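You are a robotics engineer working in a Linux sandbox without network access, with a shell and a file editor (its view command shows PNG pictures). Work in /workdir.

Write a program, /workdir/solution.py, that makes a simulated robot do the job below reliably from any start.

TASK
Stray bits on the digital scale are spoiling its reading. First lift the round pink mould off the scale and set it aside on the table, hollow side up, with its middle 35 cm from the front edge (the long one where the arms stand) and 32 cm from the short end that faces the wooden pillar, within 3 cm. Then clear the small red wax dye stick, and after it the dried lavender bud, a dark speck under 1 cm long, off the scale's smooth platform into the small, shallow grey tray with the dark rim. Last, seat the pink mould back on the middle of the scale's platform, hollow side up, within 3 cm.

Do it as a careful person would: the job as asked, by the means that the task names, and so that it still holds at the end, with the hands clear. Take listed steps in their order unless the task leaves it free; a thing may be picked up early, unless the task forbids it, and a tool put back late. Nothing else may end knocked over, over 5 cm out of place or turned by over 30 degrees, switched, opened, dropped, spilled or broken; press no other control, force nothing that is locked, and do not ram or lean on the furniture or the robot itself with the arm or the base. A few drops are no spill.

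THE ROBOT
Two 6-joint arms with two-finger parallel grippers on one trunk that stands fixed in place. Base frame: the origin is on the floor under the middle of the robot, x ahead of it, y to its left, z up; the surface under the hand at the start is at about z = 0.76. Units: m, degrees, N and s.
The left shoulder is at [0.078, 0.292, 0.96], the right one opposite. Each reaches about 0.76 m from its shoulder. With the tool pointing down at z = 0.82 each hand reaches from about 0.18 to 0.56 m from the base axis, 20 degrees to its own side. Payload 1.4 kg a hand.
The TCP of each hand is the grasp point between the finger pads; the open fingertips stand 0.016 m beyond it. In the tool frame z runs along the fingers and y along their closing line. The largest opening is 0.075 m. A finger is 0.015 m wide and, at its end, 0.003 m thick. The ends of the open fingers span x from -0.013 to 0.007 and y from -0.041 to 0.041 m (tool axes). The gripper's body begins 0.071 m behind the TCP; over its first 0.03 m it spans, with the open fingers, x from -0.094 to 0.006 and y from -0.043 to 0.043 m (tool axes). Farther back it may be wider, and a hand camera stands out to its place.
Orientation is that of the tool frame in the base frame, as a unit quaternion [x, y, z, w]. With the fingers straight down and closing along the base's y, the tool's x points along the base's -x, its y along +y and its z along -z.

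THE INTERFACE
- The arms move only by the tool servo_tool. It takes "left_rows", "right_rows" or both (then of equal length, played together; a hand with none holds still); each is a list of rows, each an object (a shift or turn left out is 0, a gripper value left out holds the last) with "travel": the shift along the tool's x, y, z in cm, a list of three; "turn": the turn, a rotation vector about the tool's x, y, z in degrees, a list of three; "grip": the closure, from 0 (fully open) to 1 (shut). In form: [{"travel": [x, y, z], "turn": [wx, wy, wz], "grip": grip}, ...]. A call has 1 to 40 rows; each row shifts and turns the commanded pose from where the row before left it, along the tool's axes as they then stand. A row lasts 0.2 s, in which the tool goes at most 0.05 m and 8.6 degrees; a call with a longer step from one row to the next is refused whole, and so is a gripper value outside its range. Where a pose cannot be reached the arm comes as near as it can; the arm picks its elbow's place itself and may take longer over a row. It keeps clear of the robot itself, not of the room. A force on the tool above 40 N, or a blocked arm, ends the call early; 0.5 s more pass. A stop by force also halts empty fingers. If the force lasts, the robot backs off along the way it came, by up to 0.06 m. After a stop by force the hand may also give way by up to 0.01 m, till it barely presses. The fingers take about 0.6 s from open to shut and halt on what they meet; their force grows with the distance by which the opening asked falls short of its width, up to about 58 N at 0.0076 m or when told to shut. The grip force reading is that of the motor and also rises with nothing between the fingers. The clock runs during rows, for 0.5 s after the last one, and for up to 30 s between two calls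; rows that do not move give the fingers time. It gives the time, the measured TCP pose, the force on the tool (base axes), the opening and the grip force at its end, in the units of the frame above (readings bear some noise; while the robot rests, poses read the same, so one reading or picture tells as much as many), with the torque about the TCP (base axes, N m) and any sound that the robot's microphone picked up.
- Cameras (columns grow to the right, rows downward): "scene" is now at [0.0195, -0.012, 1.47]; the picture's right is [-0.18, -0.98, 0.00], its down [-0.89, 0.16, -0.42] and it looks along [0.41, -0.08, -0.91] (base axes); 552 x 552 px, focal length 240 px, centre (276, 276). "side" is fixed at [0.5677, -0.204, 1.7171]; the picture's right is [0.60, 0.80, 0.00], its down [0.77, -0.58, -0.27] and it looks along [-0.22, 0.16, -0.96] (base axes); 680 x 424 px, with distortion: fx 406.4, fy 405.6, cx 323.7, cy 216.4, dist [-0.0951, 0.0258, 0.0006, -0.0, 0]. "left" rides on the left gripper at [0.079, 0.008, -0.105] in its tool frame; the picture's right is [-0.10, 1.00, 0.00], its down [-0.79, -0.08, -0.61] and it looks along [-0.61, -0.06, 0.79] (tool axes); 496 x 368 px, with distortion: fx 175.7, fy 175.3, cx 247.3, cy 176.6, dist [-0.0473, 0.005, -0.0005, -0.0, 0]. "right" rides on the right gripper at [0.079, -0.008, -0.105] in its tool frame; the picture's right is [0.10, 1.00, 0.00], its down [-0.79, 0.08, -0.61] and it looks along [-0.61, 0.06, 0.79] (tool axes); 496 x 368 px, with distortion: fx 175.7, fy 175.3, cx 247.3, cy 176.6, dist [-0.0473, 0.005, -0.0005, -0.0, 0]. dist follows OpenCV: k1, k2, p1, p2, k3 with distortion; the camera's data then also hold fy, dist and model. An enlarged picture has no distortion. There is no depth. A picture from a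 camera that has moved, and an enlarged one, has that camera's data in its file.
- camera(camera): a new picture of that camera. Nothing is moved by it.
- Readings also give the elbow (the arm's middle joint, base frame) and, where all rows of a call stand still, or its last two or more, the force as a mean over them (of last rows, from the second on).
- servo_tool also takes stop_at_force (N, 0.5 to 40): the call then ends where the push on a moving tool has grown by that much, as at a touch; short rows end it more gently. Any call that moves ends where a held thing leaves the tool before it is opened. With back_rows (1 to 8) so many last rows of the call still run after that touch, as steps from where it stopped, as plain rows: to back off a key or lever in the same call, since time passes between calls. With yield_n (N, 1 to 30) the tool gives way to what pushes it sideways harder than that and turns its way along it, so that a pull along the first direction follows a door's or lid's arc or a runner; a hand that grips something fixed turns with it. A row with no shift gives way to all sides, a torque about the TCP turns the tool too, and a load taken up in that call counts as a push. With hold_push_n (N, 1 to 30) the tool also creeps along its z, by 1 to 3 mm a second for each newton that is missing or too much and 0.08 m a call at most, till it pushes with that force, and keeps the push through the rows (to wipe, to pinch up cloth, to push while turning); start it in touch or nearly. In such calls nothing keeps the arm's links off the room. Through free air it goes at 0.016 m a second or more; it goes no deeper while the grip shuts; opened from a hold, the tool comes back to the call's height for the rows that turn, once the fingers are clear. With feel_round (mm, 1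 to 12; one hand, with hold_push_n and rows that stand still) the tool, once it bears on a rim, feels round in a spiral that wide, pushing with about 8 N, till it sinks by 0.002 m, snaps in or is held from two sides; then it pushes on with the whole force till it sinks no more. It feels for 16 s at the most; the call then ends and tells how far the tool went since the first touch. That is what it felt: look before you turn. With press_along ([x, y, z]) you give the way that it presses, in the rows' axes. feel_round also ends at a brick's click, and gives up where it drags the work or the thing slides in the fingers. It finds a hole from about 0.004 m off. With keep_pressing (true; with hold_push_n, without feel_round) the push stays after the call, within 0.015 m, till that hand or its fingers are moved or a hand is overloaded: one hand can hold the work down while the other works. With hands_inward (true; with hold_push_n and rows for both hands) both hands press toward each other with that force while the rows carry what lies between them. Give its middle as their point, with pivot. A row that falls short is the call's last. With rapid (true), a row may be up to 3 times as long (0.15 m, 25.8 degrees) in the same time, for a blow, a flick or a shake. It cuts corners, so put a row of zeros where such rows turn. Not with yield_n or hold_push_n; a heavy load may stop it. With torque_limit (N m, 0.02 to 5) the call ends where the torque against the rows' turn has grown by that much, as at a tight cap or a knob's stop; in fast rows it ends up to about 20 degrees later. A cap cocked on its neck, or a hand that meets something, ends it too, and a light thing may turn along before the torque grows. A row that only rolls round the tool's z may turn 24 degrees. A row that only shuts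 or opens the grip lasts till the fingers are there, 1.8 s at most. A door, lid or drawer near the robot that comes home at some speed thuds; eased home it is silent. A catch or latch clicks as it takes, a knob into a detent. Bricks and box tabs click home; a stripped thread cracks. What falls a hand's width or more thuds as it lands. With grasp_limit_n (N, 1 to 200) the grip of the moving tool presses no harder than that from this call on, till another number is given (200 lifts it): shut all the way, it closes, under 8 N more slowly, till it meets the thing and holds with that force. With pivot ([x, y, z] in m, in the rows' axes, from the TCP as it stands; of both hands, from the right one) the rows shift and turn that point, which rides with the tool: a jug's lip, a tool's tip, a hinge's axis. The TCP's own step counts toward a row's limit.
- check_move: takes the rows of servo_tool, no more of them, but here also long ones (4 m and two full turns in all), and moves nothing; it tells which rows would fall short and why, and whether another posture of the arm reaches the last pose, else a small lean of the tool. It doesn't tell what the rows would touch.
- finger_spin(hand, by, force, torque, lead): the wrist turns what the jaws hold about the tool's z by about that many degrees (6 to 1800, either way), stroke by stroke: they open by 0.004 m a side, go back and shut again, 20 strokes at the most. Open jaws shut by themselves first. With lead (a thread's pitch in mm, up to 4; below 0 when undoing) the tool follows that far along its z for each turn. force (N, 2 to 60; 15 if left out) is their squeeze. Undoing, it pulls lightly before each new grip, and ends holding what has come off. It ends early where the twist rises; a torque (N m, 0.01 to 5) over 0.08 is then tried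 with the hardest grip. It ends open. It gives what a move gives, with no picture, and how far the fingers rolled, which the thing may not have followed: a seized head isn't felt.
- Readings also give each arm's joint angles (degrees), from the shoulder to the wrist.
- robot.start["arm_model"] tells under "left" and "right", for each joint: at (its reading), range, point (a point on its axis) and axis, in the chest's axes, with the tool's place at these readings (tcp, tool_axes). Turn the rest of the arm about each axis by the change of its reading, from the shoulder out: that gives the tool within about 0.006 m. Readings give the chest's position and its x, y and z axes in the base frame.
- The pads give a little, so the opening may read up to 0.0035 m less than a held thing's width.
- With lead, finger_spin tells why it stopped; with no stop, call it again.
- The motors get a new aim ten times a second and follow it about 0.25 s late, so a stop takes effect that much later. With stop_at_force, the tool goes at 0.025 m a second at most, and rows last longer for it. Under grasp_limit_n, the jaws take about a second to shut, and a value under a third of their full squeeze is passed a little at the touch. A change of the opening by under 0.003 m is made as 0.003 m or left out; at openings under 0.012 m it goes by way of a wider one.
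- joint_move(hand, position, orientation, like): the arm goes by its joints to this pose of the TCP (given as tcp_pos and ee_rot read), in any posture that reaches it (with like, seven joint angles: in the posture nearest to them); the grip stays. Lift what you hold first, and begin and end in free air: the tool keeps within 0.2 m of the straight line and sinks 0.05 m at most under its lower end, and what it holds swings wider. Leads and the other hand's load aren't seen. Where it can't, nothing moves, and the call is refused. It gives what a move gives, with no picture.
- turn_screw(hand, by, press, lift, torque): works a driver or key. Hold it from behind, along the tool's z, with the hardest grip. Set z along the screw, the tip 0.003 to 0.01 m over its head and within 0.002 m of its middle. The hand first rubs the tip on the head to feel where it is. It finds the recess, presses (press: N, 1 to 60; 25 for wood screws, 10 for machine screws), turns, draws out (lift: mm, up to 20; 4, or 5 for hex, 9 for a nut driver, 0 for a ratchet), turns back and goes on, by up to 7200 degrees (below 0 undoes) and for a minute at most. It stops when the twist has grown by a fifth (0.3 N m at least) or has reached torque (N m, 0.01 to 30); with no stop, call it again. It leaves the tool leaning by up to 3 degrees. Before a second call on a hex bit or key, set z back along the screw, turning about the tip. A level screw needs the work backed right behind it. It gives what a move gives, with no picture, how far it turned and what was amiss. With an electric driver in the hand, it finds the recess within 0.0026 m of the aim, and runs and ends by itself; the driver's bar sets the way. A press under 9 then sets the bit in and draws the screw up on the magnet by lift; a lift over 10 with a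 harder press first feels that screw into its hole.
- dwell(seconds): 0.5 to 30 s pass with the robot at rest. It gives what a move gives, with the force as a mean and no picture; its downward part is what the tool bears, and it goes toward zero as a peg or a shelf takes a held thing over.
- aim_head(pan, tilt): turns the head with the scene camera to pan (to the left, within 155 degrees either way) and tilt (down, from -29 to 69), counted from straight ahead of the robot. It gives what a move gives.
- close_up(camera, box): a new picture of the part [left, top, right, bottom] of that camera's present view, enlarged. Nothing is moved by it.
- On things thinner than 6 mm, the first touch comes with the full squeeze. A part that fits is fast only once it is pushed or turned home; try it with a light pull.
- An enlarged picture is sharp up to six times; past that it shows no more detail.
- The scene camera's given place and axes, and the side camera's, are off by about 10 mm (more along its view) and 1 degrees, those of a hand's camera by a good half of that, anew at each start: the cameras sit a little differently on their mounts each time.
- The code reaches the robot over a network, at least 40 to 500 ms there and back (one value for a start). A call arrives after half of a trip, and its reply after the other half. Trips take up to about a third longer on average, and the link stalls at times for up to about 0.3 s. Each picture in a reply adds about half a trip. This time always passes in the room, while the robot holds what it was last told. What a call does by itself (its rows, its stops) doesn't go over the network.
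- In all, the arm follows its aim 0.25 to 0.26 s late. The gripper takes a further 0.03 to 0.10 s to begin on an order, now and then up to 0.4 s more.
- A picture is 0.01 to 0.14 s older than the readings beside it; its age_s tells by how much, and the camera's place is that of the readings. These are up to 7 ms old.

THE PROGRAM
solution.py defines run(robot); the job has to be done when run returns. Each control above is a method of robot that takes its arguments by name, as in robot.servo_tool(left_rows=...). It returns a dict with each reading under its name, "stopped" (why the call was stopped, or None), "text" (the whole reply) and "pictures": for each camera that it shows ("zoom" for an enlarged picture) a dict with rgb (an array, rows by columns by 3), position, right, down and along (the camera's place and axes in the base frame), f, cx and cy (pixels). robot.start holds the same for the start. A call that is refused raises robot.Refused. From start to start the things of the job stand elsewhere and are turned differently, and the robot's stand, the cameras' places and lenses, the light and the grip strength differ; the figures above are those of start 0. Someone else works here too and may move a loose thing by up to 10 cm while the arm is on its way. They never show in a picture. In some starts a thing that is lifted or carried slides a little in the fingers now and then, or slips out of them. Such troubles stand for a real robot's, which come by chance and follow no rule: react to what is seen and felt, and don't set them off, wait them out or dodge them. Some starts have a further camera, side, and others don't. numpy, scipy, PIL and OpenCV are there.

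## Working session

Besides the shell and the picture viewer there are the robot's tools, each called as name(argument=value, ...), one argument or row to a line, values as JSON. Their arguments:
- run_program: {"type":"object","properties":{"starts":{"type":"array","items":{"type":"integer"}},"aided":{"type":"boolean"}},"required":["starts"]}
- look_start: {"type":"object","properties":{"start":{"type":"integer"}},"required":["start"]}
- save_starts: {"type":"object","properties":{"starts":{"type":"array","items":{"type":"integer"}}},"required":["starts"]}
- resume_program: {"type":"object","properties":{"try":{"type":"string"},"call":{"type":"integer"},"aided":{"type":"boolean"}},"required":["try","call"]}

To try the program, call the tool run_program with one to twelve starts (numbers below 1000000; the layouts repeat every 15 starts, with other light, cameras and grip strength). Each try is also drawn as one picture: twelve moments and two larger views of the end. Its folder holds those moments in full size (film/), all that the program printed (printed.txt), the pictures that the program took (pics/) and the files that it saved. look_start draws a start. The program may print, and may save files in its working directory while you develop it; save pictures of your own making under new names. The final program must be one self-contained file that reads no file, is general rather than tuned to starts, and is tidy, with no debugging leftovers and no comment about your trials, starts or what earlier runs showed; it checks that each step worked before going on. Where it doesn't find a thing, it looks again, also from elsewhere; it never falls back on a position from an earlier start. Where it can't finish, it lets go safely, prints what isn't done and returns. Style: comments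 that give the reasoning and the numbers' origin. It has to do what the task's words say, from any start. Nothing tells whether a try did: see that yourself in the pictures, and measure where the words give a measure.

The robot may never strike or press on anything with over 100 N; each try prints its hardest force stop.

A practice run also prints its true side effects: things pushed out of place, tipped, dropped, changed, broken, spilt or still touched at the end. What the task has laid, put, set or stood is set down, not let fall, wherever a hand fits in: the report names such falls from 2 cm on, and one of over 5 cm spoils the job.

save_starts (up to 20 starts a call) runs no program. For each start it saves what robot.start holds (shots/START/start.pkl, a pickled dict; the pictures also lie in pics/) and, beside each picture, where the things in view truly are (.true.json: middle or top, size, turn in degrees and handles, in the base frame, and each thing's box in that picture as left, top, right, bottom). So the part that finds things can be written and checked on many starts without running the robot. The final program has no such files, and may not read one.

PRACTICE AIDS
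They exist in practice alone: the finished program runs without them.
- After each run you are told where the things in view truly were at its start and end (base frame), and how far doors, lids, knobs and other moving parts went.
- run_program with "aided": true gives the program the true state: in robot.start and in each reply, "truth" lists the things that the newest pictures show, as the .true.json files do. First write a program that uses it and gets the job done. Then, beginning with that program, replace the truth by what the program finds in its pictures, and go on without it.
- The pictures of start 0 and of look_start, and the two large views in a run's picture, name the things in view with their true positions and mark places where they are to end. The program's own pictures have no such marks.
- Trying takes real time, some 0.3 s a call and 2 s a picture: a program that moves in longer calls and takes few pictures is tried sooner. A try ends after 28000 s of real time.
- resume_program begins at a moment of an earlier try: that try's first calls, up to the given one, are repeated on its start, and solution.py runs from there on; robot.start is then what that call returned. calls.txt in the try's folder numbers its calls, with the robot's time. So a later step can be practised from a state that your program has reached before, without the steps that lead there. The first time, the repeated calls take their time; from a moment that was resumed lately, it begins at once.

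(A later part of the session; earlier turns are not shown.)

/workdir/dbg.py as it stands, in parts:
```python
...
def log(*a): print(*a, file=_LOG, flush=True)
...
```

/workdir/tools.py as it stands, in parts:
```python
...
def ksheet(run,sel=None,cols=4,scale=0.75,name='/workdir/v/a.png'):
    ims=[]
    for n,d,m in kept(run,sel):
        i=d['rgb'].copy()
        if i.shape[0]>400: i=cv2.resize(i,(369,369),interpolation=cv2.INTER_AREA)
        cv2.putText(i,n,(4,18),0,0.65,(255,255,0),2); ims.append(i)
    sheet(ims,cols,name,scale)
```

```bash
cd /workdir && head -40 runs/025_start51/log.txt | cut -c1-220; python -c "
from tools import *
ksheet('025_start51',['001','002','003','004','005','006','007'],4,0.75)"
```

```text
   t7 n14 tip [ 203.3 -448.7  915.9] yaw -30 tilt -0.2 roll -0.3 lag [-1.7  1.3  0.9] el 118 Fz 0.3 gap 75.0 0.0 
scale 102 [339.3 109.5 778.9] -0.2732296379374913
SURVEY {'tray': (array([ 647.7, -254.8,  760. ]), -90.1), 'mould': (array([338.5, 149. , 801. ]), 0.0), 'bud': (array([299.4,  58.7, 801. ]), 89.2)} marks 0
   t17 n1 tip [ 203.6 -448.8  916.1] yaw -30 tilt -0.2 roll -0.3 lag [-1.4  1.2  1.1] el 118 Fz -0.2 gap 75.0 0.1 
 travel [ 203.6 -448.8  916.1] [ 220. -320.  900.] yaw 0 tilt 0 top 916
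   t19 n8 tip [ 220.8 -320.9  900.7] yaw -0 tilt -0.3 roll 0.1 lag [ 0.8 -0.9  0.7] el 129 Fz 2.6 gap 75.0 0.0 
tips [ 11.2  -0.1 -15. ] [ 0.8 -0.   0.5] 0.45
 travel [ 220.8 -320.9  900.7] [293.8  39.6 871. ] yaw 90 tilt 8 top 901
   t25 n25 tip [295.3  37.7 873.2] yaw 89 tilt 8.1 roll -0.4 lag [ 1.5 -1.9  2.2] el 78 Fz -1.4 gap 75.0 0.1 
scale fit 130 [1.8 1.  1.8 0.7 1.1 0.3]
  learn [ -8.2 -19.3  -2. ] [-2.4  1.  -0.9] -> error [ -8.1 -19.2  -1.9] [-2.4  1.1 -0.9]
front None
 travel [287.2  18.5 871.3] [318.9  59.5 881. ] yaw 65 tilt 16 top 881
   t28 n6 tip [315.3  58.5 881.7] yaw 65 tilt 15.8 roll 0.4 lag [-3.6 -0.9  0.6] el 74 Fz -0.7 gap 75.0 0.2 
scale fit 131 [1.8 0.9 1.5 0.5 1.1 0.3]
  learn [-2.6  0.6  0.4] [0.  0.  0.6] -> error [ -9.9 -18.2  -3.6] [-2.2  1.4 -0.5]
front None
 travel [313.5  59.  882.1] [383.7  34.1 856. ] yaw 95 tilt 22 top 882
   t30 n8 tip [382.5  33.7 859. ] yaw 95 tilt 22.0 roll -0.4 lag [-1.2 -0.4  3.1] el 74 Fz -0.8 gap 75.0 0.1 
scale fit 124 [1.2 0.8 1.2 0.6 0.8 0.4]
  learn [ 0.6 -0.2  1.7] [0.  0.  0.3] -> error [-10.  -17.3  -3.2] [-2.   1.9 -0.5]
front [-220.   -0.    0.]
SPOT from scale [130. 274. -41.]
== set the mould aside
TROUBLE the arm does not reach the place for the mould
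   t34 n1 tip [383.2  33.7 860.3] yaw 95 tilt 22.1 roll -0.3 lag [-1.1 -0.3  3.2] el 74 Fz -0.6 gap 75.0 0.0 
 travel [383.2  33.7 860.3] [ 205. -450.  915.] yaw -30 tilt 0 top 915
   t42 n37 tip [ 204.5 -447.2  914.1] yaw -29 tilt 0.2 roll 0.1 lag [-0.4  2.9 -0.9] el 119 Fz -1.2 gap 75.0 0.0 
SURVEY {'tray': (array([ 647.6, -254.7,  760. ]), -89.9), 'mould': (array([338.5, 148.8, 801. ]), 0.0), 'bud': (array([299.4,  58.7, 801. ]), 89.0)} marks 0
TROUBLE the arm does not reach the place for the mould
   t48 n1 tip [ 204.7 -447.4  914.1] yaw -30 tilt 0.2 roll 0.1 lag [-0.2  2.6 -0.8] el 119 Fz -1.4 gap 75.0 0.2 
SURVEY {'tray': (array([ 647.7, -254.5,  760. ]), -89.8), 'mould': (array([338.5, 150.1, 801. ]), 0.0), 'bud': (array([299.4,  58.7, 801. ]), 91.3)} marks 0
TROUBLE the arm does not reach the place for the mould
   t54 n1 tip [ 204.7 -447.5  914.4] yaw -30 tilt 0.2 roll 0.1 lag [-0.2  2.5 -0.6] el 119 Fz -1.0 gap 75.0 0.0 
SURVEY {'tray': (array([ 647.6, -254.8,  760. ]), -90.0), 'mould': (array([338.6, 148.8, 801. ]), 0.0), 'bud': (array([299.4,  58.7, 801. ]), 91.1)} marks 0
TROUBLE the arm does not reach the place for the mould
   t58 n1 tip [ 204.8 -447.6  914.4] yaw -30 tilt 0.2 roll 0.1 lag [-0.1  2.4 -0.6] el 119 Fz -0.5 gap 75.0 0.0 
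SURVEY {'mould': (array([338.6, 150.1, 801. ]), 0.0), 'bud': (array([299.4,  58.7, 801. ]), 90.2)} marks 0
TROUBLE the arm does not reach the place for the mould
   t63 n1 tip [ 204.9 -447.7  914.3] yaw -30 tilt 0.4 roll 0.0 lag [ 0.   2.4 -0.6] el 119 Fz -1.5 gap 75.0 0.1 
```

View /workdir/v/a.png

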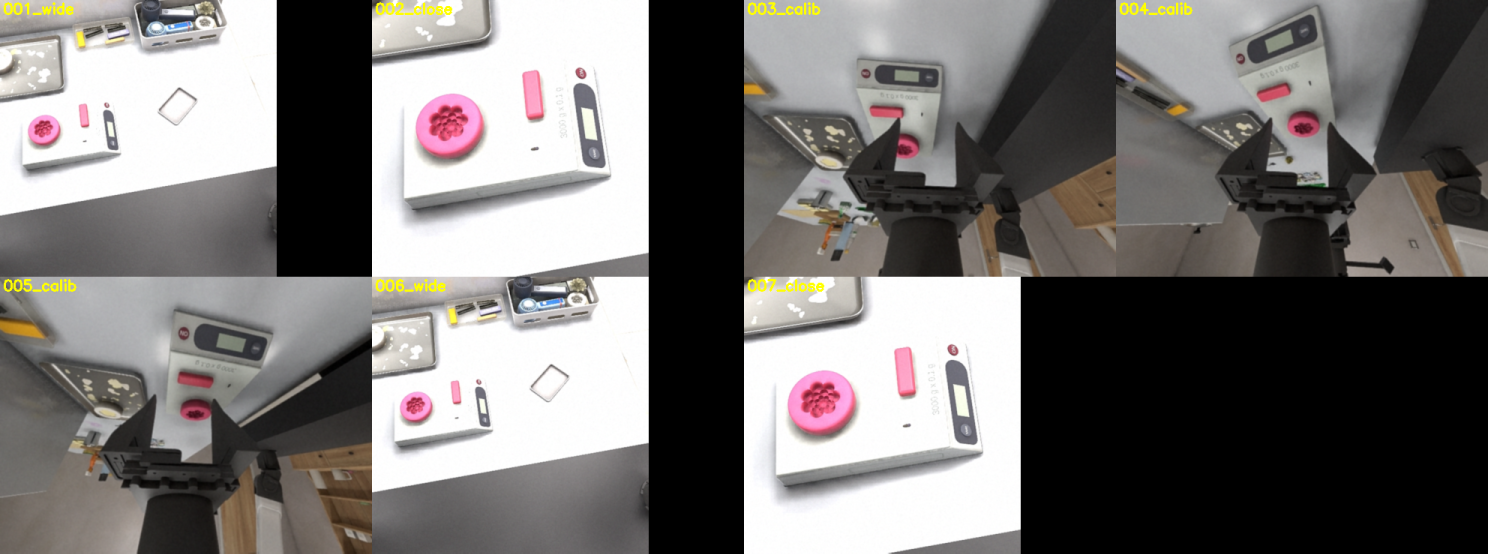

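```bash
cd /workdir && ls shots | tr '\n' ' '; echo; cat > g3.py <<'EOF'
import glob,cv2,numpy as np,re,os
rows=[]
for r in sorted(glob.glob('runs/0[12]*_start*')):
    st=int(r.split('start')[1])
    if st in [x[0] for x in rows]: continue
    fs=sorted(glob.glob(r+'/pics/*_scene.png'))
    if len(fs)<2: continue
    z=sorted(glob.glob(r+'/pics/*_zoom.png'))
    out=[]
    for f in (fs[0],fs[1],z[0],z[1],r+'/pics/000_right.png',r+'/pics/000_left.png'):
        i=cv2.imread(f); g=i.mean(2); out.append('%3.0f/%3.0f/%2.0f%%'%(np.median(g),np.percentile(g,90),100*(i.min(2)>248).mean()))
    rows.append((st,out))
for st,o in sorted(rows): print(st,*o)
EOF
python g3.py; python -c "
import cv2,numpy as np
a=[cv2.imread('runs/025_start51/pics/'+n) for n in ('000_scene.png','007_scene.png','008_zoom.png')]
cv2.imwrite('v/a.png',np.hstack(a))"
```

```text
0 1 10 11 12 13 14 2 3 4 5 6 7 8 9 
0 129/193/ 0% 130/198/ 0% 165/207/ 0% 166/194/ 0% 129/221/ 2% 156/199/ 0%
1 120/191/ 0% 122/192/ 0% 149/205/ 0% 161/192/ 0% 126/207/ 0% 125/195/ 0%
2 129/199/ 0% 134/209/ 0% 171/215/ 0% 176/204/ 0% 139/221/ 2% 154/211/ 0%
3 139/209/ 1% 135/213/ 3% 170/225/ 4% 173/209/ 0% 127/202/ 0% 157/202/ 0%
4 127/201/ 0% 133/201/ 0% 164/215/ 0% 185/208/ 0% 140/229/ 2% 165/204/ 0%
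5 131/198/ 0% 130/199/ 0% 163/212/ 0% 178/202/ 0% 160/253/12% 159/197/ 0%
6 136/207/ 0% 135/207/ 0% 167/218/ 0% 170/206/ 0% 121/184/ 0% 177/228/ 2%
7 110/177/ 0% 116/181/ 0% 147/192/ 0% 163/186/ 0% 143/218/ 0% 148/184/ 0%
8 144/208/ 1% 137/210/ 1% 160/209/ 0% 188/216/ 0% 156/238/ 5% 152/226/ 2%
9 150/216/ 2% 142/217/ 4% 174/231/ 4% 202/230/ 1% 149/217/ 0% 135/204/ 0%
10 122/195/ 0% 131/199/ 0% 167/213/ 0% 176/202/ 0% 159/230/ 3% 161/201/ 0%
11 151/227/ 4% 153/230/ 4% 191/243/ 6% 204/231/ 1% 132/230/ 2% 175/220/ 0%
12 120/177/ 0% 114/178/ 0% 150/192/ 0% 167/186/ 0% 174/229/ 3% 191/222/ 2%
13 150/221/ 3% 147/224/ 4% 180/227/ 4% 197/224/ 1% 150/248/ 5% 171/210/ 0%
14 138/191/ 0% 127/196/ 0% 164/213/ 0% 179/203/ 0% 148/230/ 2% 176/218/ 2%
15 127/197/ 0% 128/199/ 0% 168/209/ 0% 167/196/ 0% 140/230/ 4% 144/198/ 0%
16 130/204/ 0% 133/209/ 0% 160/218/ 0% 176/212/ 0% 144/225/ 1% 130/208/ 0%
17 123/188/ 0% 128/198/ 0% 165/210/ 0% 170/198/ 0% 124/212/ 0% 126/164/ 0%
18 123/196/ 0% 129/196/ 0% 153/211/ 0% 162/195/ 0% 125/196/ 0% 144/195/ 0%
19 133/195/ 0% 137/206/ 0% 171/217/ 0% 186/211/ 0% 126/203/ 0% 201/237/ 2%
20 159/233/ 6% 157/234/ 5% 194/245/ 7% 205/234/ 3% 131/229/ 2% 187/237/ 4%
21 142/211/ 2% 137/211/ 2% 173/224/ 2% 177/214/ 0% 148/225/ 2% 155/206/ 0%
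22 157/229/ 3% 148/229/ 5% 180/231/ 5% 205/233/ 4% 149/210/ 0% 170/210/ 0%
25 120/203/ 0% 142/213/ 4% 178/225/ 4% 187/213/ 0% 100/177/ 0% 157/201/ 0%
26 131/215/ 5% 152/226/ 5% 194/243/ 6% 200/230/ 3% 135/227/ 2% 162/209/ 1%
27 137/213/ 1% 144/217/ 1% 183/233/ 4% 201/224/ 3% 172/253/11% 173/195/ 0%
29 135/208/ 1% 138/211/ 1% 175/222/ 2% 187/212/ 0% 165/238/ 4% 172/199/ 0%
30 137/216/ 2% 141/222/ 4% 183/229/ 3% 188/217/ 0% 151/224/ 1% 170/220/ 1%
31 123/197/ 0% 133/199/ 1% 150/213/ 0% 168/199/ 0% 137/242/ 4% 155/203/ 0%
32 130/195/ 0% 124/194/ 0% 162/205/ 0% 165/193/ 0% 137/224/ 1% 160/217/ 1%
33 137/217/ 2% 136/216/ 2% 165/219/ 3% 170/205/ 0% 123/200/ 0% 146/189/ 0%
34 137/199/ 0% 129/201/ 0% 166/217/ 1% 185/210/ 0% 135/214/ 2% 184/216/ 2%
35 138/200/ 0% 130/201/ 0% 168/213/ 0% 179/203/ 0% 140/212/ 0% 160/197/ 0%
36 136/209/ 0% 133/211/ 0% 167/215/ 0% 167/202/ 0% 131/217/ 0% 184/245/ 6%
37 124/183/ 0% 121/185/ 0% 155/203/ 0% 170/193/ 0% 150/223/ 2% 147/189/ 0%
38 132/192/ 0% 137/206/ 1% 162/217/ 0% 186/217/ 0% 129/194/ 0% 196/223/ 2%
39 133/208/ 2% 142/217/ 3% 164/219/ 2% 201/228/ 0% 171/239/ 3% 162/190/ 0%
40 142/217/ 2% 143/217/ 1% 168/219/ 3% 193/219/ 0% 148/224/ 0% 171/219/ 1%
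41 139/206/ 3% 137/208/ 3% 175/226/ 3% 187/213/ 0% 132/239/ 3% 161/196/ 0%
42 147/207/ 2% 141/209/ 3% 173/229/ 3% 194/220/ 3% 129/220/ 1% 147/192/ 0%
43 120/194/ 0% 126/190/ 0% 162/209/ 0% 172/197/ 0% 205/255/34% 173/211/ 1%
44 143/200/ 0% 132/203/ 0% 169/218/ 1% 183/207/ 0% 128/199/ 0% 173/217/ 2%
45 144/210/ 1% 138/211/ 1% 174/221/ 1% 179/209/ 0% 149/232/ 3% 122/188/ 0%
46 127/213/ 0% 139/220/ 1% 172/235/ 4% 186/221/ 1% 111/191/ 0% 154/236/ 1%
47 126/193/ 0% 122/194/ 0% 163/201/ 0% 161/189/ 0% 119/213/ 1% 169/202/ 0%
48 128/213/ 1% 133/211/ 1% 165/218/ 2% 170/204/ 0% 140/213/ 0% 141/191/ 0%
49 136/213/ 1% 142/220/ 2% 183/232/ 4% 202/227/ 4% 156/246/ 5% 185/233/ 3%
50 142/203/ 1% 137/204/ 1% 174/223/ 2% 184/211/ 0% 160/249/ 8% 152/188/ 0%
51 218/255/40% 212/255/38% 251/255/52% 253/255/67% 128/193/ 0% 156/207/ 0%
52 146/216/ 1% 139/217/ 1% 181/233/ 4% 194/220/ 0% 180/254/16% 174/213/ 1%
53 134/213/ 6% 153/233/ 4% 178/234/ 5% 214/245/ 6% 147/202/ 0% 179/204/ 0%
```

View /workdir/v/a.png

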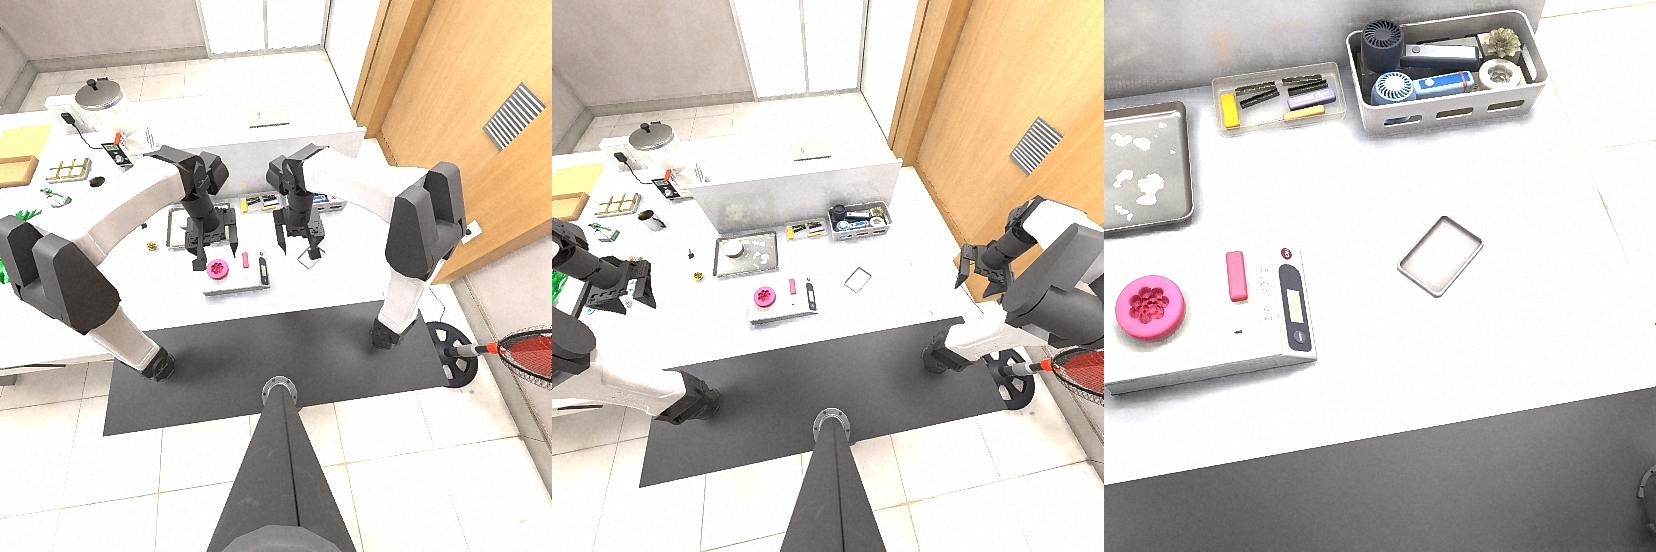

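save_starts(
  starts=[1000,1001,1002,1003,1004,1005,1006,1007,1008,1009,1010,1011,1012,1013,1014,1015,1016,1017,1018,1019],
)

```text
shots/1000: start.pkl, pics/000_scene.true.json, pics/000_right.true.json, pics/000_left.true.json, pics/000_side.true.json
shots/1001: start.pkl, pics/000_scene.true.json, pics/000_right.true.json, pics/000_left.true.json, pics/000_side.true.json
shots/1002: start.pkl, pics/000_scene.true.json, pics/000_right.true.json, pics/000_left.true.json, pics/000_side.true.json
shots/1003: start.pkl, pics/000_scene.true.json, pics/000_right.true.json, pics/000_left.true.json, pics/000_side.true.json
shots/1004: start.pkl, pics/000_scene.true.json, pics/000_right.true.json, pics/000_left.true.json, pics/000_side.true.json
shots/1005: start.pkl, pics/000_scene.true.json, pics/000_right.true.json, pics/000_left.true.json, pics/000_side.true.json
shots/1006: start.pkl, pics/000_scene.true.json, pics/000_right.true.json, pics/000_left.true.json, pics/000_side.true.json
shots/1007: start.pkl, pics/000_scene.true.json, pics/000_right.true.json, pics/000_left.true.json, pics/000_side.true.json
shots/1008: start.pkl, pics/000_scene.true.json, pics/000_right.true.json, pics/000_left.true.json, pics/000_side.true.json
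shots/1009: start.pkl, pics/000_scene.true.json, pics/000_right.true.json, pics/000_left.true.json, pics/000_side.true.json
shots/1010: start.pkl, pics/000_scene.true.json, pics/000_right.true.json, pics/000_left.true.json, pics/000_side.true.json
shots/1011: start.pkl, pics/000_scene.true.json, pics/000_right.true.json, pics/000_left.true.json, pics/000_side.true.json
shots/1012: start.pkl, pics/000_scene.true.json, pics/000_right.true.json, pics/000_left.true.json, pics/000_side.true.json
shots/1013: start.pkl, pics/000_scene.true.json, pics/000_right.true.json, pics/000_left.true.json, pics/000_side.true.json
shots/1014: start.pkl, pics/000_scene.true.json, pics/000_right.true.json, pics/000_left.true.json, pics/000_side.true.json
shots/1015: start.pkl, pics/000_scene.true.json, pics/000_right.true.json, pics/000_left.true.json, pics/000_side.true.json
shots/1016: start.pkl, pics/000_scene.true.json, pics/000_right.true.json, pics/000_left.true.json, pics/000_side.true.json
shots/1017: start.pkl, pics/000_scene.true.json, pics/000_right.true.json, pics/000_left.true.json, pics/000_side.true.json
shots/1018: start.pkl, pics/000_scene.true.json, pics/000_right.true.json, pics/000_left.true.json, pics/000_side.true.json
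shots/1019: start.pkl, pics/000_scene.true.json, pics/000_right.true.json, pics/000_left.true.json, pics/000_side.true.json
```

save_starts(
  starts=[1020,1021,1022,1023,1024,1025,1026,1027,1028,1029,1030,1031,1032,1033,1034,1035,1036,1037,1038,1039],
)

```text
shots/1020: start.pkl, pics/000_scene.true.json, pics/000_right.true.json, pics/000_left.true.json, pics/000_side.true.json
shots/1021: start.pkl, pics/000_scene.true.json, pics/000_right.true.json, pics/000_left.true.json, pics/000_side.true.json
shots/1022: start.pkl, pics/000_scene.true.json, pics/000_right.true.json, pics/000_left.true.json, pics/000_side.true.json
shots/1023: start.pkl, pics/000_scene.true.json, pics/000_right.true.json, pics/000_left.true.json, pics/000_side.true.json
shots/1024: start.pkl, pics/000_scene.true.json, pics/000_right.true.json, pics/000_left.true.json, pics/000_side.true.json
shots/1025: start.pkl, pics/000_scene.true.json, pics/000_right.true.json, pics/000_left.true.json, pics/000_side.true.json
shots/1026: start.pkl, pics/000_scene.true.json, pics/000_right.true.json, pics/000_left.true.json, pics/000_side.true.json
shots/1027: start.pkl, pics/000_scene.true.json, pics/000_right.true.json, pics/000_left.true.json, pics/000_side.true.json
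shots/1028: start.pkl, pics/000_scene.true.json, pics/000_right.true.json, pics/000_left.true.json, pics/000_side.true.json
shots/1029: start.pkl, pics/000_scene.true.json, pics/000_right.true.json, pics/000_left.true.json, pics/000_side.true.json
shots/1030: start.pkl, pics/000_scene.true.json, pics/000_right.true.json, pics/000_left.true.json, pics/000_side.true.json
shots/1031: start.pkl, pics/000_scene.true.json, pics/000_right.true.json, pics/000_left.true.json, pics/000_side.true.json
shots/1032: start.pkl, pics/000_scene.true.json, pics/000_right.true.json, pics/000_left.true.json, pics/000_side.true.json
shots/1033: start.pkl, pics/000_scene.true.json, pics/000_right.true.json, pics/000_left.true.json, pics/000_side.true.json
shots/1034: start.pkl, pics/000_scene.true.json, pics/000_right.true.json, pics/000_left.true.json, pics/000_side.true.json
shots/1035: start.pkl, pics/000_scene.true.json, pics/000_right.true.json, pics/000_left.true.json, pics/000_side.true.json
shots/1036: start.pkl, pics/000_scene.true.json, pics/000_right.true.json, pics/000_left.true.json, pics/000_side.true.json
shots/1037: start.pkl, pics/000_scene.true.json, pics/000_right.true.json, pics/000_left.true.json, pics/000_side.true.json
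shots/1038: start.pkl, pics/000_scene.true.json, pics/000_right.true.json, pics/000_left.true.json, pics/000_side.true.json
shots/1039: start.pkl, pics/000_scene.true.json, pics/000_right.true.json, pics/000_left.true.json, pics/000_side.true.json
```

save_starts(
  starts=[1040,1041,1042,1043,1044,1045,1046,1047,1048,1049,1050,1051,1052,1053,1054,1055,1056,1057,1058,1059],
)

```text
shots/1040: start.pkl, pics/000_scene.true.json, pics/000_right.true.json, pics/000_left.true.json, pics/000_side.true.json
shots/1041: start.pkl, pics/000_scene.true.json, pics/000_right.true.json, pics/000_left.true.json, pics/000_side.true.json
shots/1042: start.pkl, pics/000_scene.true.json, pics/000_right.true.json, pics/000_left.true.json, pics/000_side.true.json
shots/1043: start.pkl, pics/000_scene.true.json, pics/000_right.true.json, pics/000_left.true.json, pics/000_side.true.json
shots/1044: start.pkl, pics/000_scene.true.json, pics/000_right.true.json, pics/000_left.true.json, pics/000_side.true.json
shots/1045: start.pkl, pics/000_scene.true.json, pics/000_right.true.json, pics/000_left.true.json, pics/000_side.true.json
shots/1046: start.pkl, pics/000_scene.true.json, pics/000_right.true.json, pics/000_left.true.json, pics/000_side.true.json
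shots/1047: start.pkl, pics/000_scene.true.json, pics/000_right.true.json, pics/000_left.true.json, pics/000_side.true.json
shots/1048: start.pkl, pics/000_scene.true.json, pics/000_right.true.json, pics/000_left.true.json, pics/000_side.true.json
shots/1049: start.pkl, pics/000_scene.true.json, pics/000_right.true.json, pics/000_left.true.json, pics/000_side.true.json
shots/1050: start.pkl, pics/000_scene.true.json, pics/000_right.true.json, pics/000_left.true.json, pics/000_side.true.json
shots/1051: start.pkl, pics/000_scene.true.json, pics/000_right.true.json, pics/000_left.true.json, pics/000_side.true.json
shots/1052: start.pkl, pics/000_scene.true.json, pics/000_right.true.json, pics/000_left.true.json, pics/000_side.true.json
shots/1053: start.pkl, pics/000_scene.true.json, pics/000_right.true.json, pics/000_left.true.json, pics/000_side.true.json
shots/1054: start.pkl, pics/000_scene.true.json, pics/000_right.true.json, pics/000_left.true.json, pics/000_side.true.json
shots/1055: start.pkl, pics/000_scene.true.json, pics/000_right.true.json, pics/000_left.true.json, pics/000_side.true.json
shots/1056: start.pkl, pics/000_scene.true.json, pics/000_right.true.json, pics/000_left.true.json, pics/000_side.true.json
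shots/1057: start.pkl, pics/000_scene.true.json, pics/000_right.true.json, pics/000_left.true.json, pics/000_side.true.json
shots/1058: start.pkl, pics/000_scene.true.json, pics/000_right.true.json, pics/000_left.true.json, pics/000_side.true.json
shots/1059: start.pkl, pics/000_scene.true.json, pics/000_right.true.json, pics/000_left.true.json, pics/000_side.true.json
```

save_starts(
  starts=[1060,1061,1062,1063,1064,1065,1066,1067,1068,1069,1070,1071,1072,1073,1074,1075,1076,1077,1078,1079],
)

```text
shots/1060: start.pkl, pics/000_scene.true.json, pics/000_right.true.json, pics/000_left.true.json, pics/000_side.true.json
shots/1061: start.pkl, pics/000_scene.true.json, pics/000_right.true.json, pics/000_left.true.json, pics/000_side.true.json
shots/1062: start.pkl, pics/000_scene.true.json, pics/000_right.true.json, pics/000_left.true.json, pics/000_side.true.json
shots/1063: start.pkl, pics/000_scene.true.json, pics/000_right.true.json, pics/000_left.true.json, pics/000_side.true.json
shots/1064: start.pkl, pics/000_scene.true.json, pics/000_right.true.json, pics/000_left.true.json, pics/000_side.true.json
shots/1065: start.pkl, pics/000_scene.true.json, pics/000_right.true.json, pics/000_left.true.json, pics/000_side.true.json
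shots/1066: start.pkl, pics/000_scene.true.json, pics/000_right.true.json, pics/000_left.true.json, pics/000_side.true.json
shots/1067: start.pkl, pics/000_scene.true.json, pics/000_right.true.json, pics/000_left.true.json, pics/000_side.true.json
shots/1068: start.pkl, pics/000_scene.true.json, pics/000_right.true.json, pics/000_left.true.json, pics/000_side.true.json
shots/1069: start.pkl, pics/000_scene.true.json, pics/000_right.true.json, pics/000_left.true.json, pics/000_side.true.json
shots/1070: start.pkl, pics/000_scene.true.json, pics/000_right.true.json, pics/000_left.true.json, pics/000_side.true.json
shots/1071: start.pkl, pics/000_scene.true.json, pics/000_right.true.json, pics/000_left.true.json, pics/000_side.true.json
shots/1072: start.pkl, pics/000_scene.true.json, pics/000_right.true.json, pics/000_left.true.json, pics/000_side.true.json
shots/1073: start.pkl, pics/000_scene.true.json, pics/000_right.true.json, pics/000_left.true.json, pics/000_side.true.json
shots/1074: start.pkl, pics/000_scene.true.json, pics/000_right.true.json, pics/000_left.true.json, pics/000_side.true.json
shots/1075: start.pkl, pics/000_scene.true.json, pics/000_right.true.json, pics/000_left.true.json, pics/000_side.true.json
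shots/1076: start.pkl, pics/000_scene.true.json, pics/000_right.true.json, pics/000_left.true.json, pics/000_side.true.json
shots/1077: start.pkl, pics/000_scene.true.json, pics/000_right.true.json, pics/000_left.true.json, pics/000_side.true.json
shots/1078: start.pkl, pics/000_scene.true.json, pics/000_right.true.json, pics/000_left.true.json, pics/000_side.true.json
shots/1079: start.pkl, pics/000_scene.true.json, pics/000_right.true.json, pics/000_left.true.json, pics/000_side.true.json
```

save_starts(
  starts=[1080,1081,1082,1083,1084,1085,1086,1087,1088,1089,1090,1091,1092,1093,1094,1095,1096,1097,1098,1099],
)

```text
shots/1080: start.pkl, pics/000_scene.true.json, pics/000_right.true.json, pics/000_left.true.json, pics/000_side.true.json
shots/1081: start.pkl, pics/000_scene.true.json, pics/000_right.true.json, pics/000_left.true.json, pics/000_side.true.json
shots/1082: start.pkl, pics/000_scene.true.json, pics/000_right.true.json, pics/000_left.true.json, pics/000_side.true.json
shots/1083: start.pkl, pics/000_scene.true.json, pics/000_right.true.json, pics/000_left.true.json, pics/000_side.true.json
shots/1084: start.pkl, pics/000_scene.true.json, pics/000_right.true.json, pics/000_left.true.json, pics/000_side.true.json
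shots/1085: start.pkl, pics/000_scene.true.json, pics/000_right.true.json, pics/000_left.true.json, pics/000_side.true.json
shots/1086: start.pkl, pics/000_scene.true.json, pics/000_right.true.json, pics/000_left.true.json, pics/000_side.true.json
shots/1087: start.pkl, pics/000_scene.true.json, pics/000_right.true.json, pics/000_left.true.json, pics/000_side.true.json
shots/1088: start.pkl, pics/000_scene.true.json, pics/000_right.true.json, pics/000_left.true.json, pics/000_side.true.json
shots/1089: start.pkl, pics/000_scene.true.json, pics/000_right.true.json, pics/000_left.true.json, pics/000_side.true.json
shots/1090: start.pkl, pics/000_scene.true.json, pics/000_right.true.json, pics/000_left.true.json, pics/000_side.true.json
shots/1091: start.pkl, pics/000_scene.true.json, pics/000_right.true.json, pics/000_left.true.json, pics/000_side.true.json
shots/1092: start.pkl, pics/000_scene.true.json, pics/000_right.true.json, pics/000_left.true.json, pics/000_side.true.json
shots/1093: start.pkl, pics/000_scene.true.json, pics/000_right.true.json, pics/000_left.true.json, pics/000_side.true.json
shots/1094: start.pkl, pics/000_scene.true.json, pics/000_right.true.json, pics/000_left.true.json, pics/000_side.true.json
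shots/1095: start.pkl, pics/000_scene.true.json, pics/000_right.true.json, pics/000_left.true.json, pics/000_side.true.json
shots/1096: start.pkl, pics/000_scene.true.json, pics/000_right.true.json, pics/000_left.true.json, pics/000_side.true.json
shots/1097: start.pkl, pics/000_scene.true.json, pics/000_right.true.json, pics/000_left.true.json, pics/000_side.true.json
shots/1098: start.pkl, pics/000_scene.true.json, pics/000_right.true.json, pics/000_left.true.json, pics/000_side.true.json
shots/1099: start.pkl, pics/000_scene.true.json, pics/000_right.true.json, pics/000_left.true.json, pics/000_side.true.json
```

save_starts(
  starts=[1100,1101,1102,1103,1104,1105,1106,1107,1108,1109,1110,1111,1112,1113,1114,1115,1116,1117,1118,1119],
)

```text
shots/1100: start.pkl, pics/000_scene.true.json, pics/000_right.true.json, pics/000_left.true.json, pics/000_side.true.json
shots/1101: start.pkl, pics/000_scene.true.json, pics/000_right.true.json, pics/000_left.true.json, pics/000_side.true.json
shots/1102: start.pkl, pics/000_scene.true.json, pics/000_right.true.json, pics/000_left.true.json, pics/000_side.true.json
shots/1103: start.pkl, pics/000_scene.true.json, pics/000_right.true.json, pics/000_left.true.json, pics/000_side.true.json
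shots/1104: start.pkl, pics/000_scene.true.json, pics/000_right.true.json, pics/000_left.true.json, pics/000_side.true.json
shots/1105: start.pkl, pics/000_scene.true.json, pics/000_right.true.json, pics/000_left.true.json, pics/000_side.true.json
shots/1106: start.pkl, pics/000_scene.true.json, pics/000_right.true.json, pics/000_left.true.json, pics/000_side.true.json
shots/1107: start.pkl, pics/000_scene.true.json, pics/000_right.true.json, pics/000_left.true.json, pics/000_side.true.json
shots/1108: start.pkl, pics/000_scene.true.json, pics/000_right.true.json, pics/000_left.true.json, pics/000_side.true.json
shots/1109: start.pkl, pics/000_scene.true.json, pics/000_right.true.json, pics/000_left.true.json, pics/000_side.true.json
shots/1110: start.pkl, pics/000_scene.true.json, pics/000_right.true.json, pics/000_left.true.json, pics/000_side.true.json
shots/1111: start.pkl, pics/000_scene.true.json, pics/000_right.true.json, pics/000_left.true.json, pics/000_side.true.json
shots/1112: start.pkl, pics/000_scene.true.json, pics/000_right.true.json, pics/000_left.true.json, pics/000_side.true.json
shots/1113: start.pkl, pics/000_scene.true.json, pics/000_right.true.json, pics/000_left.true.json, pics/000_side.true.json
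shots/1114: start.pkl, pics/000_scene.true.json, pics/000_right.true.json, pics/000_left.true.json, pics/000_side.true.json
shots/1115: start.pkl, pics/000_scene.true.json, pics/000_right.true.json, pics/000_left.true.json, pics/000_side.true.json
shots/1116: start.pkl, pics/000_scene.true.json, pics/000_right.true.json, pics/000_left.true.json, pics/000_side.true.json
shots/1117: start.pkl, pics/000_scene.true.json, pics/000_right.true.json, pics/000_left.true.json, pics/000_side.true.json
shots/1118: start.pkl, pics/000_scene.true.json, pics/000_right.true.json, pics/000_left.true.json, pics/000_side.true.json
shots/1119: start.pkl, pics/000_scene.true.json, pics/000_right.true.json, pics/000_left.true.json, pics/000_side.true.json
```

save_starts(
  starts=[1120,1121,1122,1123,1124,1125,1126,1127,1128,1129,1130,1131,1132,1133,1134,1135,1136,1137,1138,1139],
)

```text
shots/1120: start.pkl, pics/000_scene.true.json, pics/000_right.true.json, pics/000_left.true.json, pics/000_side.true.json
shots/1121: start.pkl, pics/000_scene.true.json, pics/000_right.true.json, pics/000_left.true.json, pics/000_side.true.json
shots/1122: start.pkl, pics/000_scene.true.json, pics/000_right.true.json, pics/000_left.true.json, pics/000_side.true.json
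shots/1123: start.pkl, pics/000_scene.true.json, pics/000_right.true.json, pics/000_left.true.json, pics/000_side.true.json
shots/1124: start.pkl, pics/000_scene.true.json, pics/000_right.true.json, pics/000_left.true.json, pics/000_side.true.json
shots/1125: start.pkl, pics/000_scene.true.json, pics/000_right.true.json, pics/000_left.true.json, pics/000_side.true.json
shots/1126: start.pkl, pics/000_scene.true.json, pics/000_right.true.json, pics/000_left.true.json, pics/000_side.true.json
shots/1127: start.pkl, pics/000_scene.true.json, pics/000_right.true.json, pics/000_left.true.json, pics/000_side.true.json
shots/1128: start.pkl, pics/000_scene.true.json, pics/000_right.true.json, pics/000_left.true.json, pics/000_side.true.json
shots/1129: start.pkl, pics/000_scene.true.json, pics/000_right.true.json, pics/000_left.true.json, pics/000_side.true.json
shots/1130: start.pkl, pics/000_scene.true.json, pics/000_right.true.json, pics/000_left.true.json, pics/000_side.true.json
shots/1131: start.pkl, pics/000_scene.true.json, pics/000_right.true.json, pics/000_left.true.json, pics/000_side.true.json
shots/1132: start.pkl, pics/000_scene.true.json, pics/000_right.true.json, pics/000_left.true.json, pics/000_side.true.json
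shots/1133: start.pkl, pics/000_scene.true.json, pics/000_right.true.json, pics/000_left.true.json, pics/000_side.true.json
shots/1134: start.pkl, pics/000_scene.true.json, pics/000_right.true.json, pics/000_left.true.json, pics/000_side.true.json
shots/1135: start.pkl, pics/000_scene.true.json, pics/000_right.true.json, pics/000_left.true.json, pics/000_side.true.json
shots/1136: start.pkl, pics/000_scene.true.json, pics/000_right.true.json, pics/000_left.true.json, pics/000_side.true.json
shots/1137: start.pkl, pics/000_scene.true.json, pics/000_right.true.json, pics/000_left.true.json, pics/000_side.true.json
shots/1138: start.pkl, pics/000_scene.true.json, pics/000_right.true.json, pics/000_left.true.json, pics/000_side.true.json
shots/1139: start.pkl, pics/000_scene.true.json, pics/000_right.true.json, pics/000_left.true.json, pics/000_side.true.json
```

save_starts(
  starts=[1140,1141,1142,1143,1144,1145,1146,1147,1148,1149,1150,1151,1152,1153,1154,1155,1156,1157,1158,1159],
)

```text
shots/1140: start.pkl, pics/000_scene.true.json, pics/000_right.true.json, pics/000_left.true.json, pics/000_side.true.json
shots/1141: start.pkl, pics/000_scene.true.json, pics/000_right.true.json, pics/000_left.true.json, pics/000_side.true.json
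shots/1142: start.pkl, pics/000_scene.true.json, pics/000_right.true.json, pics/000_left.true.json, pics/000_side.true.json
shots/1143: start.pkl, pics/000_scene.true.json, pics/000_right.true.json, pics/000_left.true.json, pics/000_side.true.json
shots/1144: start.pkl, pics/000_scene.true.json, pics/000_right.true.json, pics/000_left.true.json, pics/000_side.true.json
shots/1145: start.pkl, pics/000_scene.true.json, pics/000_right.true.json, pics/000_left.true.json, pics/000_side.true.json
shots/1146: start.pkl, pics/000_scene.true.json, pics/000_right.true.json, pics/000_left.true.json, pics/000_side.true.json
shots/1147: start.pkl, pics/000_scene.true.json, pics/000_right.true.json, pics/000_left.true.json, pics/000_side.true.json
shots/1148: start.pkl, pics/000_scene.true.json, pics/000_right.true.json, pics/000_left.true.json, pics/000_side.true.json
shots/1149: start.pkl, pics/000_scene.true.json, pics/000_right.true.json, pics/000_left.true.json, pics/000_side.true.json
shots/1150: start.pkl, pics/000_scene.true.json, pics/000_right.true.json, pics/000_left.true.json, pics/000_side.true.json
shots/1151: start.pkl, pics/000_scene.true.json, pics/000_right.true.json, pics/000_left.true.json, pics/000_side.true.json
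shots/1152: start.pkl, pics/000_scene.true.json, pics/000_right.true.json, pics/000_left.true.json, pics/000_side.true.json
shots/1153: start.pkl, pics/000_scene.true.json, pics/000_right.true.json, pics/000_left.true.json, pics/000_side.true.json
shots/1154: start.pkl, pics/000_scene.true.json, pics/000_right.true.json, pics/000_left.true.json, pics/000_side.true.json
shots/1155: start.pkl, pics/000_scene.true.json, pics/000_right.true.json, pics/000_left.true.json, pics/000_side.true.json
shots/1156: start.pkl, pics/000_scene.true.json, pics/000_right.true.json, pics/000_left.true.json, pics/000_side.true.json
shots/1157: start.pkl, pics/000_scene.true.json, pics/000_right.true.json, pics/000_left.true.json, pics/000_side.true.json
shots/1158: start.pkl, pics/000_scene.true.json, pics/000_right.true.json, pics/000_left.true.json, pics/000_side.true.json
shots/1159: start.pkl, pics/000_scene.true.json, pics/000_right.true.json, pics/000_left.true.json, pics/000_side.true.json
```

```bash
cd /workdir && cat > g4.py <<'EOF'
import glob,cv2,numpy as np
R={}
for st in range(1000,1160):
    for c in ('scene','right','left','side'):
        i=cv2.imread(f'shots/{st}/pics/000_{c}.png')
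        if i is None: continue
        g=i.mean(2).astype(np.float32); b=cv2.GaussianBlur(g,(0,0),1.0)
        m=(g>60)&(g<235)
        lo=np.log(i[m].astype(float)+8).mean(0)
        R.setdefault(c,[]).append((st,np.median(g),np.percentile(g,90),100*(i.min(2)>248).mean(),np.percentile(g,5),np.median(np.abs(g-b)[m]),np.percentile(np.abs(g-b),99),100*(lo[0]-lo[2]),100*(lo[1]-(lo[0]+lo[2])/2)))
names=['med','p90','sat','p5','grain','sharp','b-r','green']
np.set_printoptions(precision=1,suppress=True,linewidth=200)
for c,r in R.items():
    r=np.array(r); print(c,len(r))
    if c in('left','side'): 
        print('  med',np.percentile(r[:,1],[0,2,10,50,90,98,100])); continue
    for k,n in enumerate(names,1):
        o=np.argsort(r[:,k]); print(' ',n,np.percentile(r[:,k],[10,50,90]),'low',[(int(r[j,0]),round(float(r[j,k]),1)) for j in o[:5]] if n!='sat' else '','high',[(int(r[j,0]),round(float(r[j,k]),1)) for j in o[::-1][:8 if n=='sat' else 4]])
EOF
python g4.py
```

```text
scene 160
  med [117.7 133.3 148. ] low [(1149, 104.0), (1080, 105.3), (1138, 105.7), (1006, 109.3), (1022, 109.3)] high [(1079, 167.0), (1024, 160.3), (1052, 160.0), (1152, 157.7)]
  p90 [190.3 205.3 223.3] low [(1138, 172.7), (1013, 178.7), (1062, 179.3), (1131, 180.0), (1080, 181.7)] high [(1052, 240.3), (1086, 236.0), (1152, 235.0), (1079, 233.3)]
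  sat [0.  0.2 4.3] low  high [(1052, 5.7), (1029, 5.7), (1099, 5.4), (1086, 5.4), (1125, 5.4), (1111, 5.2), (1134, 5.1), (1158, 5.1)]
  p5 [36.  41.8 48.4] low [(1138, 26.7), (1080, 30.7), (1108, 32.7), (1064, 33.0), (1131, 33.0)] high [(1004, 53.3), (1092, 52.0), (1109, 51.7), (1099, 51.3)]
  grain [0.5 0.8 1.4] low [(1129, 0.5), (1009, 0.5), (1062, 0.5), (1017, 0.5), (1089, 0.5)] high [(1041, 1.6), (1063, 1.5), (1126, 1.5), (1071, 1.5)]
  sharp [27.2 35.5 51.8] low [(1159, 23.2), (1119, 23.4), (1028, 23.5), (1115, 24.4), (1100, 24.5)] high [(1029, 58.9), (1158, 58.0), (1139, 56.7), (1122, 56.5)]
  b-r [-16.8 -11.1  -4.2] low [(1058, -24.4), (1098, -23.6), (1118, -21.6), (1119, -21.5), (1056, -19.5)] high [(1154, 5.5), (1026, 3.1), (1012, 0.1), (1028, 0.1)]
  green [0.4 1.7 2.9] low [(1152, -0.7), (1048, -0.6), (1009, 0.0), (1061, 0.0), (1102, 0.1)] high [(1109, 4.7), (1008, 4.3), (1143, 4.1), (1113, 3.7)]
right 160
  med [121.3 139.  162. ] low [(1049, 45.7), (1018, 102.3), (1036, 110.7), (1002, 111.7), (1071, 111.7)] high [(1092, 185.0), (1029, 179.3), (1152, 176.0), (1147, 171.8)]
  p90 [199.9 218.3 245.4] low [(1049, 80.7), (1018, 186.3), (1122, 188.3), (1071, 189.0), (1061, 189.3)] high [(1092, 254.7), (1056, 254.3), (1021, 254.0), (1029, 252.3)]
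  sat [0.  1.1 4.6] low  high [(1092, 17.9), (1021, 16.8), (1056, 14.6), (1096, 9.5), (1029, 9.3), (1025, 8.3), (1133, 8.2), (1055, 7.9)]
  p5 [25.3 30.7 36.7] low [(1049, 5.3), (1018, 21.7), (1026, 23.0), (1122, 23.0), (1143, 23.0)] high [(1111, 46.3), (1021, 43.7), (1115, 41.3), (1092, 39.3)]
  grain [0.5 0.8 1.3] low [(1012, 0.4), (1080, 0.4), (1048, 0.5), (1127, 0.5), (1075, 0.5)] high [(1104, 1.5), (1034, 1.5), (1072, 1.5), (1131, 1.5)]
  sharp [15.  22.1 32. ] low [(1049, 6.4), (1140, 10.4), (1033, 10.8), (1074, 10.8), (1036, 10.8)] high [(1055, 37.6), (1098, 36.8), (1034, 36.6), (1112, 35.8)]
  b-r [-17.  -11.9  -6.4] low [(1113, -21.0), (1017, -20.9), (1114, -20.7), (1077, -20.7), (1025, -19.2)] high [(1006, 14.5), (1111, 5.4), (1125, -0.9), (1149, -1.5)]
  green [0.3 1.4 2.5] low [(1128, -0.6), (1041, -0.5), (1108, -0.3), (1021, -0.2), (1049, -0.2)] high [(1006, 4.9), (1111, 4.5), (1042, 4.1), (1124, 3.7)]
left 160
  med [121.  127.9 142.3 167.5 190.5 206.  212. ]
side 160
  med [106.  124.9 140.  160.8 183.4 195.3 208.7]
```

```bash
cd /workdir && python -c "
import cv2,numpy as np
def im(p,t):
    i=cv2.imread(p); i=cv2.resize(i,(372,276)) if i.shape[0]<400 else cv2.resize(i[100:420,60:491],(372,276)); cv2.putText(i,t,(2,14),0,0.5,(0,255,255),1); return i
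a=[im(f'shots/{s}/pics/000_{c}.png',f'{s} {c}') for s,c in ((1049,'right'),(1006,'right'),(1111,'right'),(1092,'right'),(1113,'right'),(1154,'scene'),(1058,'scene'))]+[im('runs/024_start43/pics/000_right.png','43')]
cv2.imwrite('v/a.png',np.vstack([np.hstack(a[:4]),np.hstack(a[4:])]))"
```

```text
(no output)
```

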